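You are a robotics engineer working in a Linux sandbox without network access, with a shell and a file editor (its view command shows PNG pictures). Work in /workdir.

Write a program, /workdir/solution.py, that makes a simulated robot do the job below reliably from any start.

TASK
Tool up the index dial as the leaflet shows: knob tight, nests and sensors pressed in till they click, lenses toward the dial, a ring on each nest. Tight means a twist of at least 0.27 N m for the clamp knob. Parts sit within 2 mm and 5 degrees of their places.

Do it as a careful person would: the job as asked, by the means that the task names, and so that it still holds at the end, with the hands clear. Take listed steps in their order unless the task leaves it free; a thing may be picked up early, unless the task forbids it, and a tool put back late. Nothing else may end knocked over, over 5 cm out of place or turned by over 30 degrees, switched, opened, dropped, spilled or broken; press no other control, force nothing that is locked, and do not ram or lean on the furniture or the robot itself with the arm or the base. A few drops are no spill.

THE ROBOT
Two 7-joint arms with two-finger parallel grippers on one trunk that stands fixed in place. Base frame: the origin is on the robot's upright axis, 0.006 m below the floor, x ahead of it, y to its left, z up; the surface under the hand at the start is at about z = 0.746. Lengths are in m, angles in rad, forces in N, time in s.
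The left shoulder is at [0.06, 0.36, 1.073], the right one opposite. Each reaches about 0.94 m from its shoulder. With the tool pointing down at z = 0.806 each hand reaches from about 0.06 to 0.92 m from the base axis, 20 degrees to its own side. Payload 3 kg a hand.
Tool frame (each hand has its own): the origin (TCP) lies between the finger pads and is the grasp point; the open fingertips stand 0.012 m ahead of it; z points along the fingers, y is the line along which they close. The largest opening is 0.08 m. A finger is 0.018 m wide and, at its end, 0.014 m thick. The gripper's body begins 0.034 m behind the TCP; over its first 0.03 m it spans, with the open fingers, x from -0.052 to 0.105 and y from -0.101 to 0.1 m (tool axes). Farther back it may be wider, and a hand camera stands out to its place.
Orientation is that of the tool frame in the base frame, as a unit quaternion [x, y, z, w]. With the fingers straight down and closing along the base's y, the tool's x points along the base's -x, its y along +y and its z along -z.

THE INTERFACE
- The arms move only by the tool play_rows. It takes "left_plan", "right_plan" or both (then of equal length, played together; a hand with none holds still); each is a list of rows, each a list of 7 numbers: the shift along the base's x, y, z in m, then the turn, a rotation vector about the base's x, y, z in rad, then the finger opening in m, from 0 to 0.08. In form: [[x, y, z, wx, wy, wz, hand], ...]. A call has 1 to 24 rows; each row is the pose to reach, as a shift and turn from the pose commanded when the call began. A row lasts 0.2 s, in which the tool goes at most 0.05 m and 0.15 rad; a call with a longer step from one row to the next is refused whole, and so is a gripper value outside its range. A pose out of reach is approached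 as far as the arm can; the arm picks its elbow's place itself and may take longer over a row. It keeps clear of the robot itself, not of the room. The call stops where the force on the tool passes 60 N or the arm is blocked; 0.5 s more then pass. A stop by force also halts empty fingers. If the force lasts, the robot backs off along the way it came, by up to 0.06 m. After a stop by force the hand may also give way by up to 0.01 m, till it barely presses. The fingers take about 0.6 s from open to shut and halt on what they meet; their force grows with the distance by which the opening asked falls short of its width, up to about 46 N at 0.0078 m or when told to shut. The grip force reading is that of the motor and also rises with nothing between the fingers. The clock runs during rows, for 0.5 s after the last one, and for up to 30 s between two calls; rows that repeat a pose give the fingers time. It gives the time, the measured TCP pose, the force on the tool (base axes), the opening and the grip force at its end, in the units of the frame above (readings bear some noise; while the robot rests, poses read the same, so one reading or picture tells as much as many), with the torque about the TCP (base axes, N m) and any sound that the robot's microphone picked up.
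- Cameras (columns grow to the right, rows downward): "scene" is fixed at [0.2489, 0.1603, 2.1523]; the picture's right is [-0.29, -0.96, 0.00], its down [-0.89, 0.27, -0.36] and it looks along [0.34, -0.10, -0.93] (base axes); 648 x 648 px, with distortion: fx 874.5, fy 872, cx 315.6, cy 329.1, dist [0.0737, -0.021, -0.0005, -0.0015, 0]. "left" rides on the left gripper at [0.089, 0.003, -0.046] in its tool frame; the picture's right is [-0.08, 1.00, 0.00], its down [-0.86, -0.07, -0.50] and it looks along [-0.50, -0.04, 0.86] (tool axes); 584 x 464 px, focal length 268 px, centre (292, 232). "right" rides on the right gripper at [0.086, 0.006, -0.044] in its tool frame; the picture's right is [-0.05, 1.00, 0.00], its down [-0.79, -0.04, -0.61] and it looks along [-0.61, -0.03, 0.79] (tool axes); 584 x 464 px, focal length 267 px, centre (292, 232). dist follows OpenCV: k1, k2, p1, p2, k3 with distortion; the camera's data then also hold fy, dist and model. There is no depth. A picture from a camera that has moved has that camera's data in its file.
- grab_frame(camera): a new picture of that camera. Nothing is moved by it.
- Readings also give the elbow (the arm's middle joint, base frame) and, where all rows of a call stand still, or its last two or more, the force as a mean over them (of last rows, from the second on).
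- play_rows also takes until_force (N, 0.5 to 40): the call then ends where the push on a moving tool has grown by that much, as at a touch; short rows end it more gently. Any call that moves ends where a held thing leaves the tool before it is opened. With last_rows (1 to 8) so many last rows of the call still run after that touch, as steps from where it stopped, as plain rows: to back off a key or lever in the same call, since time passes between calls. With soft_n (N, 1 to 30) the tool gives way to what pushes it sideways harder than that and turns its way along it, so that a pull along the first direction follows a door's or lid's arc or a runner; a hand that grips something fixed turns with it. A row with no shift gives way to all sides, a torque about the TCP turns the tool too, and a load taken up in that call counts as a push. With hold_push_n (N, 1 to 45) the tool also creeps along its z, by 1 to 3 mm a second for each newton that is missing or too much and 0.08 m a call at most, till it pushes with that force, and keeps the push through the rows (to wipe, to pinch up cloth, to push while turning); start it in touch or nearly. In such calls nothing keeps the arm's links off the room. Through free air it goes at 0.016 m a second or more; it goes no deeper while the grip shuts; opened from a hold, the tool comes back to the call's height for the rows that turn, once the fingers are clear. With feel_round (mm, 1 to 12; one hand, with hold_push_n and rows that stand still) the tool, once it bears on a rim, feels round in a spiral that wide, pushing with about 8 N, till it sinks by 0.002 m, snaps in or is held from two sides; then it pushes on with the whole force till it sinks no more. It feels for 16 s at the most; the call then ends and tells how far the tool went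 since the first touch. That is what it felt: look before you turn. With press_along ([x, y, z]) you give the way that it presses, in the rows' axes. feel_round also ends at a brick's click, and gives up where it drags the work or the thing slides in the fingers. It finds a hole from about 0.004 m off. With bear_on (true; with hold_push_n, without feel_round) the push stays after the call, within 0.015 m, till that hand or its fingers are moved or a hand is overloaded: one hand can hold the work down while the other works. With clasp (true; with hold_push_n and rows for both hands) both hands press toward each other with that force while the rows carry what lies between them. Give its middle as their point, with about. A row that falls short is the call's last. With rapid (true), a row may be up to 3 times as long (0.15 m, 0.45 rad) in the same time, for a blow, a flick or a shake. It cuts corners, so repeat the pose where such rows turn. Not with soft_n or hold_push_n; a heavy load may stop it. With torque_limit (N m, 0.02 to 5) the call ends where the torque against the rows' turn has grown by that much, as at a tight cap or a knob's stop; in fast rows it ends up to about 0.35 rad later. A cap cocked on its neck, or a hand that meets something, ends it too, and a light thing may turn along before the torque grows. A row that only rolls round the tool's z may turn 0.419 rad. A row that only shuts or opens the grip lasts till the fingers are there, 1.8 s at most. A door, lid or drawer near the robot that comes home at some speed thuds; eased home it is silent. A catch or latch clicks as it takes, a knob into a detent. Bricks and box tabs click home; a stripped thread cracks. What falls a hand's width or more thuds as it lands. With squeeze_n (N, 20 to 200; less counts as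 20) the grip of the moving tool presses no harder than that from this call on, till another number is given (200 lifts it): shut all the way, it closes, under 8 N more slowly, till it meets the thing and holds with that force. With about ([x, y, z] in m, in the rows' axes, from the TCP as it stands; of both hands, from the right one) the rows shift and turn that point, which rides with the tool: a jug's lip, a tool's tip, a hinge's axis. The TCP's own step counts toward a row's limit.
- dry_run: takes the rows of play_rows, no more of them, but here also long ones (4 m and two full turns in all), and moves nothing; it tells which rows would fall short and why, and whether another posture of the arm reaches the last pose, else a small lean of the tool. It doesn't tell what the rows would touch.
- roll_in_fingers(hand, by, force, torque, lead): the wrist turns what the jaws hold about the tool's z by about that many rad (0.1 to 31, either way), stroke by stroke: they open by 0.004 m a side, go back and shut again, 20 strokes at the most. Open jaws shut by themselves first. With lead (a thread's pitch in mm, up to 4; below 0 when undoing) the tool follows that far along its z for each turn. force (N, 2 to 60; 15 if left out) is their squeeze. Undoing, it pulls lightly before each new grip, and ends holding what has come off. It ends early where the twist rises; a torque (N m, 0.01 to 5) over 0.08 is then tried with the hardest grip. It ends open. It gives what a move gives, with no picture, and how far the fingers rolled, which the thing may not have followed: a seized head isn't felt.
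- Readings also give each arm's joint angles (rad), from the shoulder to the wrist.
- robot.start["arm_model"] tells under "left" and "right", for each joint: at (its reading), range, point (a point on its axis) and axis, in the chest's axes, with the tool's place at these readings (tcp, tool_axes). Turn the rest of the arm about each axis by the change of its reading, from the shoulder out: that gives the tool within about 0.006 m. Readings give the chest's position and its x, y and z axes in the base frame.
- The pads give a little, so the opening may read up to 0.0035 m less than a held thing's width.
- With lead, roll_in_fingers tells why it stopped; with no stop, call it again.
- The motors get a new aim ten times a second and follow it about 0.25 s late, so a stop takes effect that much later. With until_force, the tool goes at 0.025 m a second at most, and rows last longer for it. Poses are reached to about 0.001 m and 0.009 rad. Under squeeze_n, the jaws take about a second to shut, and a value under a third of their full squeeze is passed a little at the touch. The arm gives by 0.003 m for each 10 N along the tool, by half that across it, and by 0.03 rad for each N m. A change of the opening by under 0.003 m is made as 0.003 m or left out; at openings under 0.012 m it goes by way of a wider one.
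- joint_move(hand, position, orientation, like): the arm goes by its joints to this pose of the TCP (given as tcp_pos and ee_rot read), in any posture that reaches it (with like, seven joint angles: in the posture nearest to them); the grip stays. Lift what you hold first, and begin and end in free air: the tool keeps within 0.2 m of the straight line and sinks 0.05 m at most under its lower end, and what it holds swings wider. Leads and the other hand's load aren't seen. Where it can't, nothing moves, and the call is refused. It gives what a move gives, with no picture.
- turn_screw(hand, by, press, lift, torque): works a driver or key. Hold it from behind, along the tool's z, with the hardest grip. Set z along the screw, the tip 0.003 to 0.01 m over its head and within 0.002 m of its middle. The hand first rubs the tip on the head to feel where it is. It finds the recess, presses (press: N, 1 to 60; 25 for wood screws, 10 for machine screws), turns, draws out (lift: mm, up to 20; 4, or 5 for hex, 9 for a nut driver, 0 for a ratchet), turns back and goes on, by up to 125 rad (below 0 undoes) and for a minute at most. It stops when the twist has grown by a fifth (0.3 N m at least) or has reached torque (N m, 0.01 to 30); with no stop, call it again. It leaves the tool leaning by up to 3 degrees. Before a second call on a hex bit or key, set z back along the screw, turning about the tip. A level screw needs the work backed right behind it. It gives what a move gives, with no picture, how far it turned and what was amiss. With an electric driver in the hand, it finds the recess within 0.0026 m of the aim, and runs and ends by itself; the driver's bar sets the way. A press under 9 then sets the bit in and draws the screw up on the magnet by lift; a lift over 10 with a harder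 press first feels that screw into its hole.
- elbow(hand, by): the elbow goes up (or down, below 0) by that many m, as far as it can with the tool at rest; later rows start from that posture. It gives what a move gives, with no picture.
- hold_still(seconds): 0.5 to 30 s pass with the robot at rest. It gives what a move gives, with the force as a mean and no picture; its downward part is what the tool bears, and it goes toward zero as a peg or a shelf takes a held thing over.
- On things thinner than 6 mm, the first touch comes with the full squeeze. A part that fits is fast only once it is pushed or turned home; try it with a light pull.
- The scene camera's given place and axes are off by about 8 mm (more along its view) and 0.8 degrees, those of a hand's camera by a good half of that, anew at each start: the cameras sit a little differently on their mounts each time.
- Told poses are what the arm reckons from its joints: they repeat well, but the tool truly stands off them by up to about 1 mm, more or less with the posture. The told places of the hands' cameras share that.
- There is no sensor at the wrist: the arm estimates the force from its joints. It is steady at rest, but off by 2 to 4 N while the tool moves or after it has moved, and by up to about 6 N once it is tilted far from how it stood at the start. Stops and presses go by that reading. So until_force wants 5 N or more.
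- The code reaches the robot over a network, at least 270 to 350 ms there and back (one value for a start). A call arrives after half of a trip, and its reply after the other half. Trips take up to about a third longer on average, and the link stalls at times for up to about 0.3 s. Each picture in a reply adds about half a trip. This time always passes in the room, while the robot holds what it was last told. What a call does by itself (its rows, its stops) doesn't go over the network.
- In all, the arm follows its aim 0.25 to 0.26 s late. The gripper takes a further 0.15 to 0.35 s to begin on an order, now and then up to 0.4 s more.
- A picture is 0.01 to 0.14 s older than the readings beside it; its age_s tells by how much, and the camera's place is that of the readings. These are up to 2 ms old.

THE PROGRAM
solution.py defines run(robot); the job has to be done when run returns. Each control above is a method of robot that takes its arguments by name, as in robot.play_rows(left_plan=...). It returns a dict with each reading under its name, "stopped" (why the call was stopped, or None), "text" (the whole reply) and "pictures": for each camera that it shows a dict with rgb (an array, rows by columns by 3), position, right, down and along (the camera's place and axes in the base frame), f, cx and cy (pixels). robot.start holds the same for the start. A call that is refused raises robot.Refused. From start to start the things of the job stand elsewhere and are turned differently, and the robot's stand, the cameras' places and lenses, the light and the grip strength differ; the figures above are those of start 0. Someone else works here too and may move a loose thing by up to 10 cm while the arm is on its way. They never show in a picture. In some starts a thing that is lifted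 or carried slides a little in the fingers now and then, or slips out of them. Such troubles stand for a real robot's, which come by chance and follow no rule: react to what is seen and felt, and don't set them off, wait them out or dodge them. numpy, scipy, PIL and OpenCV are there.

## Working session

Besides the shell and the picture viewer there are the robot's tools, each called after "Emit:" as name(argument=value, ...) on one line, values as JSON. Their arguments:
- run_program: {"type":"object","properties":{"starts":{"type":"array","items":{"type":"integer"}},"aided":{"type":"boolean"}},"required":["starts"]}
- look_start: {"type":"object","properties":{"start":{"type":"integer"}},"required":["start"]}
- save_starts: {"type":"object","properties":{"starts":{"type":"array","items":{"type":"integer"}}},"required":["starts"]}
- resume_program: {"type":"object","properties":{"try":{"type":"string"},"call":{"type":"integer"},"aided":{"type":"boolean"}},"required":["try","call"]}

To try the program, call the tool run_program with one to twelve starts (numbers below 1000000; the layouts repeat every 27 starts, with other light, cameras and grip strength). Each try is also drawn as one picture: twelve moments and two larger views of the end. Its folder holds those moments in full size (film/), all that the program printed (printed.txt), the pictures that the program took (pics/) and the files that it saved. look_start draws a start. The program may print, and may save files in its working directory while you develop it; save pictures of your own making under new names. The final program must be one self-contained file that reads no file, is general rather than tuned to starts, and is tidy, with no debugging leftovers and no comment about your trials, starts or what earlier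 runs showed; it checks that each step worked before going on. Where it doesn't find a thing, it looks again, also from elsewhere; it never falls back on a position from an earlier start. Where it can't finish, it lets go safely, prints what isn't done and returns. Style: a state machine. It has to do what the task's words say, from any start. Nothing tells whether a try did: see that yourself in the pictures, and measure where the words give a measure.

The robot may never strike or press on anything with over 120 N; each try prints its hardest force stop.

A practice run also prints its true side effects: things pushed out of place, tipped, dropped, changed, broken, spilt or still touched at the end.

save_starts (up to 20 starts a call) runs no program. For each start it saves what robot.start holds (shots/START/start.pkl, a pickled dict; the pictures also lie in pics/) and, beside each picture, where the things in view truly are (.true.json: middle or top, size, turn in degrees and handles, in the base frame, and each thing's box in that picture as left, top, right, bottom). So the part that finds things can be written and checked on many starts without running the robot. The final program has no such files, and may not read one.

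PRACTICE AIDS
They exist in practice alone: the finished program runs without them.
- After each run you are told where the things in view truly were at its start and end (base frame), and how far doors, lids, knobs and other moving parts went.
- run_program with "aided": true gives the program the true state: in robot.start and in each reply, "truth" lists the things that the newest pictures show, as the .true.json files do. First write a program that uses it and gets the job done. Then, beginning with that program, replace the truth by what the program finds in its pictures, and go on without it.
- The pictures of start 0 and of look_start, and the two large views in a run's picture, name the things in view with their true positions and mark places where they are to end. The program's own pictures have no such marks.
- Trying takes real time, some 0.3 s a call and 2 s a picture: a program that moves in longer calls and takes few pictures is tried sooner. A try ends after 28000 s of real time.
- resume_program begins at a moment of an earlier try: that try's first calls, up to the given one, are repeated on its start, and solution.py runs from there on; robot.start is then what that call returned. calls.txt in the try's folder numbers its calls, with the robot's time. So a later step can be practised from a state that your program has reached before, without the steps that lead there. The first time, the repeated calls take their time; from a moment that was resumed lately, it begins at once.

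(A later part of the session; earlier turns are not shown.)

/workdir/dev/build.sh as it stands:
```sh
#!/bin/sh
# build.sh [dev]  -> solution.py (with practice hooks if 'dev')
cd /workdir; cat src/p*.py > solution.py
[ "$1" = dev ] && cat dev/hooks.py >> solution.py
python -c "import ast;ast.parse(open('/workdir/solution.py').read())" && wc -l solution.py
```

```bash
cd /workdir && cat src/p8_job.py
```

```text
# ---------------------------------------------------------------------------
# The job
# ---------------------------------------------------------------------------

# Camera places for a look over the table: x, y toward the arm's own side, z, yaw and pitch.
SURVEY = [(0.58, 0.10, 1.15, 70, 15), (0.60, 0.15, 1.12, 0, 30), (0.33, 0.12, 1.13, 0, 20),
          (0.40, 0.25, 1.10, -30, 55), (0.33, 0.42, 1.13, -20, 20), (0.58, 0.50, 1.12, -90, 25)]
MOST_TROUBLES, MOST_PLANS = 10, 40  # for one seat
PRESS, STUCK = 50, 35  # in N: the push that takes any part home, the pull that frees none
IN_PLACE = {PLATE: 'line_up', KNOB: 'tighten'}  # the states that turn a part in its seat


@dataclass(eq=False)
class Seat:
    """Where a part belongs: a place (mm) in the frame of the part that bears it."""
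    kind: Kind
    base: 'Seat' = None
    place: tuple = ()
    part: Thing = None

    @property
    def pose(self):
        frame = self.base.part.pose if self.base.part else self.base.pose
        return frame @ pose_of(np.array(self.place) * MM)

    def pose_for(self, part):
        """The seat's pose, the way round that is nearest to a part's."""
        return min(self.pose @ self.kind.fits, key=lambda pose: norm(pose - part.pose))

    def has_begun(self, part):
        """Whether a part stands in the seat, if only part of the way."""
        height = np.clip((part.pose - self.pose)[2, 3], 0, (self.kind.entry - self.kind.lead_in) * MM)
        return part.kind is self.kind and is_near(part, shifted(self.pose_for(part), Z * height), 4, 8)


def leaflet_steps(indexer):
    plate = Seat(PLATE, indexer, (0, 0, FLANGE))
    return [plate, *(Seat(DOWEL, plate, (*hole, -10)) for hole in DOWEL_HOLES),
            Seat(WASHER, plate, (0, 0, 26)), Seat(KNOB, plate, (0, 0, 35.3)),
            *(Seat(SENSOR, indexer, (*post, 57.5)) for post in POSTS),
            *(Seat(NEST, plate, (*hole, 0)) for hole in NEST_HOLES),
            *(Seat(RING, plate, (*hole, 24.3)) for hole in NEST_HOLES)]


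def offset(part, pose):
    """How far (mm) and by what angle (degrees) a part is off a pose."""
    turn = turn_between(pose, part.pose)
    if part.kind.is_round or part.kind is KNOB:
        turn = swing(pose[:3, 2], part.pose[:3, 2])
    return norm(part.middle - part.at(pose).middle) / MM, norm(turn) / DEG


def is_near(part, pose, distance, angle):
    return np.all(np.less(offset(part, pose), (distance, angle)))


class Job:
    """The state machine. Each state is a method that returns the next state."""

    def __init__(self, robot):
        self.robot = robot
        self.arms = [Arm(robot, 'left'), Arm(robot, 'right')]
        self.other = dict(zip(self.arms, self.arms[::-1]))
        self.middle = np.mean([arm.pose[1, 3] for arm in self.arms])
        self.indexer = Seat(INDEXER)
        self.seats = leaflet_steps(self.indexer)
        self.bench = self.part = self.way = None
        self.surveys = self.troubles = self.plans = self.resumptions = 0
        self.studied, self.last_states = [], collections.deque(maxlen=3)

    def run(self):
        state = self.survey
        while state:
            self.last_states.append(state)
            try:
                state = state()
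            except (Trouble, self.robot.Refused) as trouble:
                print(f'Trouble in "{state.__name__}": {trouble}')
                self.troubles += 1
                state = self.recover if self.troubles < MOST_TROUBLES else self.finish

    # -- What the states share --

    @property
    def seat(self):
        return next((seat for seat in self.seats if not seat.part), None)

    def mounted(self):
        return [seat.part for seat in [self.indexer, *self.seats] if seat.part]

    def ghosts(self):
        """The parts that are still to come, in their places."""
        return [Thing(seat.kind, seat.pose) for seat in self.seats if not seat.part]

    def planner(self, part, *more_things):
        home = next(seat.pose for seat in self.seats if seat.kind is part.kind and not seat.part)
        return Planner(self.arms, self.bench, part, home, more_things)

    def room(self, arm, *but):
        things = self.bench.others(arm.load, *but) + self.other[arm].things()
        return Room(things, self.bench.height)

    def move(self, arm, goal):
        """Takes an arm round the obstacles; the goal counts as failed till it is reached."""
        if norm(goal - arm.aim) > 1e-3:
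            arm.raise_elbow()
            arm.failed.append(goal)
            arm.go(*(self.room(arm).route(arm, goal) if self.indexer.part else [goal]))
            arm.failed.pop()

    def park(self, arm):
        if norm((arm.parking - arm.aim)[:3, 3]) > 0.01:
            self.move(arm, arm.parking)

    def look_round(self, spot, distance, count, target=None, views=()):
        """Adds views of a spot from different sides, taken with the hands that are free."""
        views = list(views)
        free = [arm for arm in self.arms if not arm.load]
        for _ in range(count):
            options = []
            for arm in free:
                other = copy.copy(self.other[arm])
                other.pose = other.pose if other.load else other.parking
                room = Room(self.bench.others(target) + other.things(), self.bench.height)
                cost, tool = room.viewpoint(arm, other, spot, distance, views)
                options += [(cost + norm((tool - arm.aim)[:3, 3]), arm, tool)] if cost < np.inf else []
            if options:
                _, arm, tool = min(options, key=lambda option: option[0])
                if self.other[arm] in free:
                    self.park(self.other[arm])
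                self.move(arm, tool)
                views.append(arm.look())
        return views

    def restock_round(self, spot, distance):
        far = [thing for thing in self.bench.things if norm(thing.middle - spot) > 0.17]
        self.bench.take_stock(self.look_round(spot, distance, 4), STOCK, self.mounted() + far)

    def confirm_part(self, arm):
        """Fits the loose part in a hand's view; it has to be about where it was."""
        part, view = self.part, arm.look()
        others, seen = self.bench.others(part), part.at(part.pose)
        if view.shows(part.points[::10], others).mean() > 0.4:
            share = fit_pose(seen, [view], others, (2, 2, 0.7, 0.5, 0.5, 3))
            faces, _ = colour_match(seen, [view], others)
            if share < 0.3 - 0.1 * faces or not is_near(seen, part.pose, 5, 10):
                raise Trouble(f'the {part.kind.name} is not where it was')
            part.pose = seen.pose

    def refit_load(self, arm, views):
        """Finds how the part sits in a hand, also if it has slid or turned there."""
        part = arm.load
        others = self.bench.others(part) + (arm.things() if len(views) > 1 else [])
        closing = arm.pose[:3, 1]
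        faces = [part.pose[:3, :3] @ side[:3, 1] for hold in part.kind.holds for side in hold.sides]
        squared = pose_of(turn=swing(max(faces, key=closing.dot), closing) @ arm.pose[:3, :3])
        guesses = [part.at(shifted(arm.pose @ turn_by(Y, angle * DEG) @ squared @ arm.load_pose, -Z * drop))
                   for angle in (0, -15, 15, -30, 30) for drop in (0, 5 * MM)] + [part.at(part.pose)]
        best = 1.15 * fit_pose(part, views, others, (1.2, 0.6, 0.8, 0.7, 1, 0.7), frame=arm.pose) + 0.03
        for guess in guesses:
            share = fit_pose(guess, views, others, (4, 1.5, 4, 5, 10, 5), (6, 4, 3, 2, 1.2), frame=arm.pose)
            if share > best:
                best, part.pose = share, guess.pose
        arm.load_pose = inv(arm.pose) @ part.pose

    def sits_as_planned(self):
        return is_near(self.part, self.way.arm.pose @ inv(self.way.grip.pose), 3, 6)

    def may_have_slid(self, arm, view):
        """Whether a hand's own view casts doubt on a load that the other hand hasn't just seen."""
        if self.last_states[0] == self.look_at_load:
            return False
        before = arm.load_pose
        self.refit_load(arm, [view])
        if self.sits_as_planned():
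            return False
        arm.load_pose, arm.load.pose = before, arm.pose @ before
        return True

    def base_shift(self, seat, views):
        """The small move that takes a seat from where it is known to be to where the views show it."""
        base = seat.base.part
        seen = base.at(base.pose)
        hands = [thing for arm in self.arms if arm.load and len(views) > 1 for thing in arm.things()]
        fit_pose(seen, views, self.bench.others(base) + hands, (1, 1, 1, 0, 0, 0.5), (3, 2, 1.2))
        return seen.pose @ inv(base.pose)

    def is_seated(self, seat, part, views):
        """Whether the views show a part in its seat, rather than above it or not at all."""
        home = self.base_shift(seat, views) @ seat.pose_for(part)
        others = self.bench.others(part)
        lifts, turns = (0, 4, 8), spins(18, 72) if part.kind is KNOB else attitudes()
        trials = [part.at(shifted(home @ turn, Z * lift * MM)) for lift in lifts for turn in turns]
        shares = np.array([fit_pose(trial, views, others, (0.7, 0.7, 1, 2, 2, 2)) for trial in trials])
        seen = trials[np.argmax(shares * np.repeat((1, 0.9, 0.9), len(turns)))]
        tell_twins_apart(seen, views, others)
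        faces, _ = colour_match(seen, views, others)
        return shares.max() > 0.35 - 0.15 * faces and faces > 0.15 and is_near(seen, home, 2, 5)

    def parts_in_the_way(self, loose):
        """The loose parts that have to be moved before the next seat is filled."""
        ghost, *later = self.ghosts()
        yield from (part for part in loose if part.kind is not PLATE
                    and min(ghost.distance(part.points - Z * z).min() for z in (0, 0.02)) < 2 * MM)
        if ghost.kind is PLATE:
            plates = [part for part in loose if part.kind is PLATE]
            small = [part for part in loose if part.kind is not PLATE]
            for part in sorted(small, key=lambda part: -norm(part.middle - ghost.middle)):
                if any(norm((part.points - plate.middle)[:, :2], axis=1).min() < 0.097 for plate in plates):
                    yield part
                elif min(norm((part.middle - other.middle)[:2]) for other in later) < 0.12:
                    then = self.planner(part, ghost, *later).pick_cost(2)
                    if then >= 2 or then > self.planner(part).pick_cost(2) + 0.8:
                        yield part

    def plan_aside(self, part):
        planner = self.planner(part)
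        best = planner.way_aside(self.ghosts())
        if best[0] > 2.5 and not any(arm.load for arm in self.arms):
            planner.try_skewed_grips()
            best = planner.way_aside(self.ghosts())
        return best

    def plan_home(self, parts):
        best, chosen = NO_WAY, parts[0]
        for part in sorted(parts, key=lambda part: norm(part.middle - self.seat.pose[:3, 3])):
            if best[0] > 1.8:
                better = self.planner(part).way_home(self.ghosts(), best)
                best, chosen = better, part if better[0] < best[0] else chosen
        return chosen, best if best[0] < 9 else self.plan_aside(chosen)

    # -- The states --

    def survey(self):
        """Looks over the whole table, each time from places a little different."""
        views, cameras = [], [arm.camera for arm in self.arms]
        nudge = heading(2.4 * self.surveys) * min(self.surveys, 1) * 0.04
        self.surveys += 1
        for arm in self.arms:
            self.park(self.other[arm])
            arm.set_opening(OPEN)
            for x, y, z, yaw, pitch in SURVEY:
                eye = eye_pose(nudge + [x, self.middle + y * arm.side, z], yaw * arm.side * DEG, pitch * DEG)
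                self.move(arm, eye @ inv(arm.camera.mount))
                views.append(arm.look())
        if not self.indexer.part:
            calibrate(cameras, views)
            self.bench = Bench(cameras, views)
            self.bench.take_stock(views, [kind for kind in STOCK if kind.shade == METAL])
            if not {INDEXER, LEAFLET} <= {thing.kind for thing in self.bench.things}:
                raise Trouble('the indexer or the leaflet was not found')
            self.indexer.part = self.bench.things[0]
        views += self.look_round(self.indexer.part.middle, 0.22, 4, self.indexer.part)
        if not self.seats[0].part:
            calibrate(cameras, views)
            self.bench.still_there(self.indexer.part, views)
        self.bench.take_stock(views, STOCK, self.mounted())
        for doubt in self.bench.doubts[:4]:
            if self.bench.missing(doubt.kind):
                self.restock_round(doubt.middle, 0.19)
        return self.choose if self.bench.is_complete() or self.surveys > 2 else self.survey

    def search(self):
        """Looks for the part from several sides, about where it was last."""
        if self.part in self.bench.things:
            self.bench.things.remove(self.part)
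        spot = self.part.middle
        while self.bench.gaps(spot[None], self.bench.things) > 0.02:
            spot = spot - Z * 0.005
        for arm in self.arms:
            arm.set_opening(OPEN)
        self.restock_round(spot, 0.22)
        self.part = None
        return self.choose if self.bench.is_complete() else self.survey

    def choose(self):
        """Settles which part is moved next, and how."""
        if not self.seat:
            return self.inspect
        self.plans += 1
        if self.plans > MOST_PLANS:
            return self.finish
        held = [arm.load for arm in self.arms if arm.load]
        loose = [thing for thing in self.bench.others(*self.mounted()) if thing.kind.holds]
        self.part = next(filter(self.seat.has_begun, loose), None)
        if self.part and not held and self.resumptions < 2:
            return self.resume
        parts = (held or list(itertools.islice(self.parts_in_the_way(loose), 1))
                 or [part for part in loose if part.kind is self.seat.kind])
        if not parts:
            raise Trouble(f'no {self.seat.kind.name} was found')
        if parts[0].kind is self.seat.kind:
            self.part, (_, self.way) = self.plan_home(parts)
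        else:
            self.part, (_, self.way) = parts[0], self.plan_aside(parts[0])
        if not held and self.part not in self.studied and (not self.way or self.way.is_tight()):
            return self.study
        if not held:
            return self.pick if self.way else self.drag
        if not self.way:
            raise Trouble(f'there is no place for the {self.part.kind.name}')
        return getattr(self, self.way.step)

    def study(self):
        """Takes a closer look at a part that is hard to get at."""
        self.studied.append(self.part)
        if not self.bench.still_there(self.part, self.look_round(self.part.middle, 0.17, 3, self.part)):
            raise Trouble(f'the {self.part.kind.name} is not where it was')
        return self.choose

    def resume(self):
        """Goes on with a part that stands in its seat already."""
        self.resumptions += 1
        step = IN_PLACE.get(self.part.kind)
        if not step:
            return self.press if self.part.kind.pressed else self.check
        planner, best = self.planner(self.part), NO_WAY
        for arm in self.arms:
            best = planner.carry_to(arm, self.part.pose[None], self.part.kind.most_lean, step, 0, best)
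        _, self.way = best
        if self.way:
            return self.pick
        return self.check if self.part.kind is PLATE else self.choose

    def drag(self):
        """Draws a part that can't be gripped to a better place, under one fingertip."""
        _, way = self.planner(self.part).way_dragged()
        if not way:
            raise Trouble(f'there is no way to move the {self.part.kind.name}')
        arm, stroke = way.arm, (way.goal - self.part.pose)[:3, 3]
        self.park(self.other[arm])
        arm.set_opening(OPEN)
        self.move(arm, way.pick.back(0.012))
        arm.way_out = arm.aim[:3, 3]
        if not arm.feel_to(way.pick.back(-8 * MM), pace=MM):
            raise Trouble(f'the {self.part.kind.name} was not felt')
        arm.play([shifted(arm.aim, -Z * 2.5 * MM)])
        arm.feel_to(shifted(arm.aim, stroke), 25)
        arm.way_out = arm.aim[:3, 3] + Z * 0.03
        arm.leave()
        self.part.pose = way.goal
        return self.search

    def pick(self):
        way, arm, part = self.way, self.way.arm, self.part
        self.park(self.other[arm])
        arm.set_opening(way.pick.opening)
        self.move(arm, way.pick.back())
        before = part.middle
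        self.confirm_part(arm)
        way.pick.pose = shifted(way.pick.pose, part.middle - before)
        arm.go(way.pick.back())
        arm.way_out = arm.aim[:3, 3]
        if not arm.feel_in(way.pick):
            raise Trouble(f'the hand met something on its way to the {part.kind.name}')
        self.confirm_part(arm)
        arm.grip(part, way.grip.width)
        if way.step not in IN_PLACE.values():
            if all(arm.feel_to(way.pick.back(0.02), STUCK, 4 * MM) for _ in range(2)):
                arm.let_go(way.pick.opening)
                raise Trouble(f'the {part.kind.name} is stuck')
            arm.leave()
        return getattr(self, way.step)

    def put_down(self):
        way, arm = self.way, self.way.arm
        self.park(self.other[arm])
        self.move(arm, way.end.back(0.025))
        if self.may_have_slid(arm, arm.look()):
            return self.look_at_load
        arm.go(arm.tool_for(way.goal, 8))
        arm.way_out = arm.aim[:3, 3] + Z * HOVER
        if not arm.feel_to(arm.tool_for(way.goal, -7), 6):
            raise Trouble(f'the {self.part.kind.name} did not come down on the table')
        arm.let_go(way.end.opening)
        arm.leave()
        self.part.pose = way.goal
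        self.confirm_part(arm)
        return self.choose

    def hand_over(self):
        way, giver, taker = self.way, self.way.arm, self.other[self.way.arm]
        self.park(taker)
        self.move(giver, way.end.pose)
        taker.set_opening(way.take.opening)
        self.move(taker, way.take.back())
        self.refit_load(giver, [taker.look(), giver.look()])
        if not self.sits_as_planned():
            return self.choose
        way.take.pose = self.part.pose @ way.next_grip.pose
        taker.go(way.take.back())
        taker.way_out = taker.aim[:3, 3]
        if not taker.feel_in(way.take):
            raise Trouble('the hands met before the part was reached')
        taker.grip(self.part, way.next_grip.width)
        taker.way_out, giver.way_out = None, way.end.back()[:3, 3]
        giver.let_go(way.end.opening)
        giver.leave()
        self.refit_load(taker, [taker.look(), giver.look()])
        return self.choose

    def look_at_load(self):
        """The free hand looks at how the part sits in the other one."""
        arm, = (arm for arm in self.arms if arm.load)
        self.refit_load(arm, self.look_round(self.part.middle, 0.18, 2, self.part, [arm.look()]))
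        return self.choose

    def insert(self):
        way, arm, part, kind = self.way, self.way.arm, self.part, self.part.kind

        def height():
            return (part.pose - home)[2, 3] / MM

        def is_in():
            return height() < kind.entry - kind.lead_in

        self.park(self.other[arm])
        self.move(arm, arm.tool_for(way.goal, kind.entry + 12))
        view = arm.look()
        if self.may_have_slid(arm, view):
            return self.look_at_load
        home = self.base_shift(self.seat, [view]) @ way.goal
        arm.go(arm.tool_for(home, kind.entry + 4))
        arm.way_out, arm.clicked, rest = arm.aim[:3, 3] + Z * 0.04, False, arm.force
        arm.feel_to(arm.tool_for(home, -5))
        if not is_in():
            arm.push_down(min(kind.push, 18), rest, is_in)
            if not is_in() and kind is not DOWEL:
                arm.feel_round()
            if not is_in():
                raise Trouble(f'the {kind.name} did not go in')
        arm.push_down(kind.push, rest, lambda: arm.clicked or height() < -2.5)
        self.resumptions = 0
        if kind is KNOB:
            return self.tighten
        if height() > 4.5 and not kind.pressed:
            raise Trouble(f'the {kind.name} did not go all the way down')
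        arm.let_go(way.end.opening)
        arm.leave()
        return self.press if kind.pressed and not arm.clicked else self.check

    def line_up(self):
        """Turns the plate on its spigot till its dowel holes lie over those of the flange."""
        arm, part = self.way.arm, self.part
        for _ in range(4):
            turn = turn_between(part.pose, self.seat.pose_for(part))[2]
            if abs(turn) > 0.2 * DEG:
                arm.play(arm.path(pose_of(part.middle, Z * turn) @ shifted(arm.aim, -part.middle)))
        arm.let_go(self.way.pick.opening)
        arm.leave()
        return self.check

    def tighten(self):
        arm = self.way.arm
        if not any(arm.screw_on() for _ in range(6)):
            raise Trouble('the knob did not come tight')
        arm.let_go(OPEN)
        arm.leave()
        return self.check

    def press(self):
        """Presses the part home with the shut fingers."""
        kind = self.part.kind
        top = carry(self.seat.pose, Z * kind.shape.corners[:, 2].max())
        options = {arm: self.room(arm, self.part).pressing(arm, top) for arm in self.arms}
        arm = min(self.arms, key=lambda arm: options[arm][0] + 3 * norm(arm.aim[:3, 3] - top))
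        _, access = options[arm]
        if not access:
            raise Trouble(f'there is no room to press the {kind.name}')
        self.park(self.other[arm])
        arm.set_opening(0)
        self.move(arm, access.back((kind.entry + 5) * MM))
        arm.way_out, arm.clicked, rest = access.back(0.035)[:3, 3], False, arm.force
        if not arm.feel_to(access.back(-8 * MM), pace=1.5 * MM):
            raise Trouble(f'the {kind.name} was not felt')
        arm.push_down(PRESS, rest, lambda: arm.clicked)
        if not arm.clicked and abs((arm.pose - access.pose)[2, 3]) > 3.5 * MM:
            raise Trouble(f'the {kind.name} did not go home')
        arm.leave()
        return self.check

    def check(self):
        """Looks whether the part sits right; only then does its step count as done."""
        seat, part = self.seat, self.part
        views = [arm.look() for arm in self.arms if norm(arm.aim[:3, 3] - part.middle) < 0.1]
        if part.kind is PLATE or not views or not self.is_seated(seat, part, views):
            views = self.look_round(part.middle, 0.19, 3 - len(views), part, views)
            if not self.is_seated(seat, part, views):
                self.resumptions += 1
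                raise Trouble(f'the {part.kind.name} does not sit right')
        home = seat.pose_for(part)
        if part.kind is PLATE:
            fit_pose(part, views, self.bench.others(part), (2, 2, 2, 1, 1, 3))
            turn = turn_between(home, part.pose)[2]
            part.pose = home = home @ turn_by(Z, turn)
            if abs(turn) > (0.6 + 0.3 * self.resumptions) * DEG:
                return self.resume
        seat.part, part.pose = part, home
        self.part, self.troubles, self.plans, self.resumptions = None, 0, 0, 0
        for arm in self.arms:
            arm.failed.clear()
        return self.choose

    def inspect(self):
        """Looks whether the rings, which alone lie loose, are all still on their nests."""
        views = self.look_round(self.seats[0].part.middle + Z * 0.03, 0.22, 4)
        for seat in self.seats:
            if seat.kind is RING and not self.is_seated(seat, seat.part, views):
                self.part, seat.part = seat.part, None
                raise Trouble('a ring has left its place')
        return self.finish

    def recover(self):
        """Frees the hands, and finds out what has become of the part."""
        for arm in self.arms:
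            arm.rest()
            if arm.load and not arm.holds_load():
                arm.load = None
            if arm.way_out is not None:
                arm.failed.append(arm.aim)
                if not arm.load and arm.opening == 0 and arm.gap > 2 * MM:
                    arm.let_go(arm.gap + 8 * MM)
                arm.leave()
        if any(arm.load for arm in self.arms):
            return self.look_at_load
        return self.search if self.part else self.survey

    def finish(self):
        """Sets down what a hand still holds, clears the hands and tells what isn't done."""
        for arm in self.arms:
            with contextlib.suppress(Trouble, self.robot.Refused):
                arm.leave()
                if arm.load:
                    _, self.way = self.plan_aside(arm.load)
                    if self.way:
                        self.put_down()
            with contextlib.suppress(Trouble, self.robot.Refused):
                if arm.load:
                    arm.way_out, arm.load = arm.aim[:3, 3] + Z * 0.03, None
                    arm.feel_to(shifted(arm.aim, Z * (self.bench.height - arm.aim[2, 3])))
                    arm.let_go(arm.gap + 10 * MM)
                arm.leave()
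                self.park(arm)
        left = collections.Counter(seat.kind.name for seat in self.seats if not seat.part)
        print('Not fitted: ' + ', '.join(f'{count} x {name}' for name, count in left.items())
              if left else 'The index dial is tooled up.')


def run(robot):
    Job(robot).run()
```

```bash
cd /workdir && sh dev/build.sh dev && cp solution.py data/sol_017.py
```

```text
2363 solution.py
```

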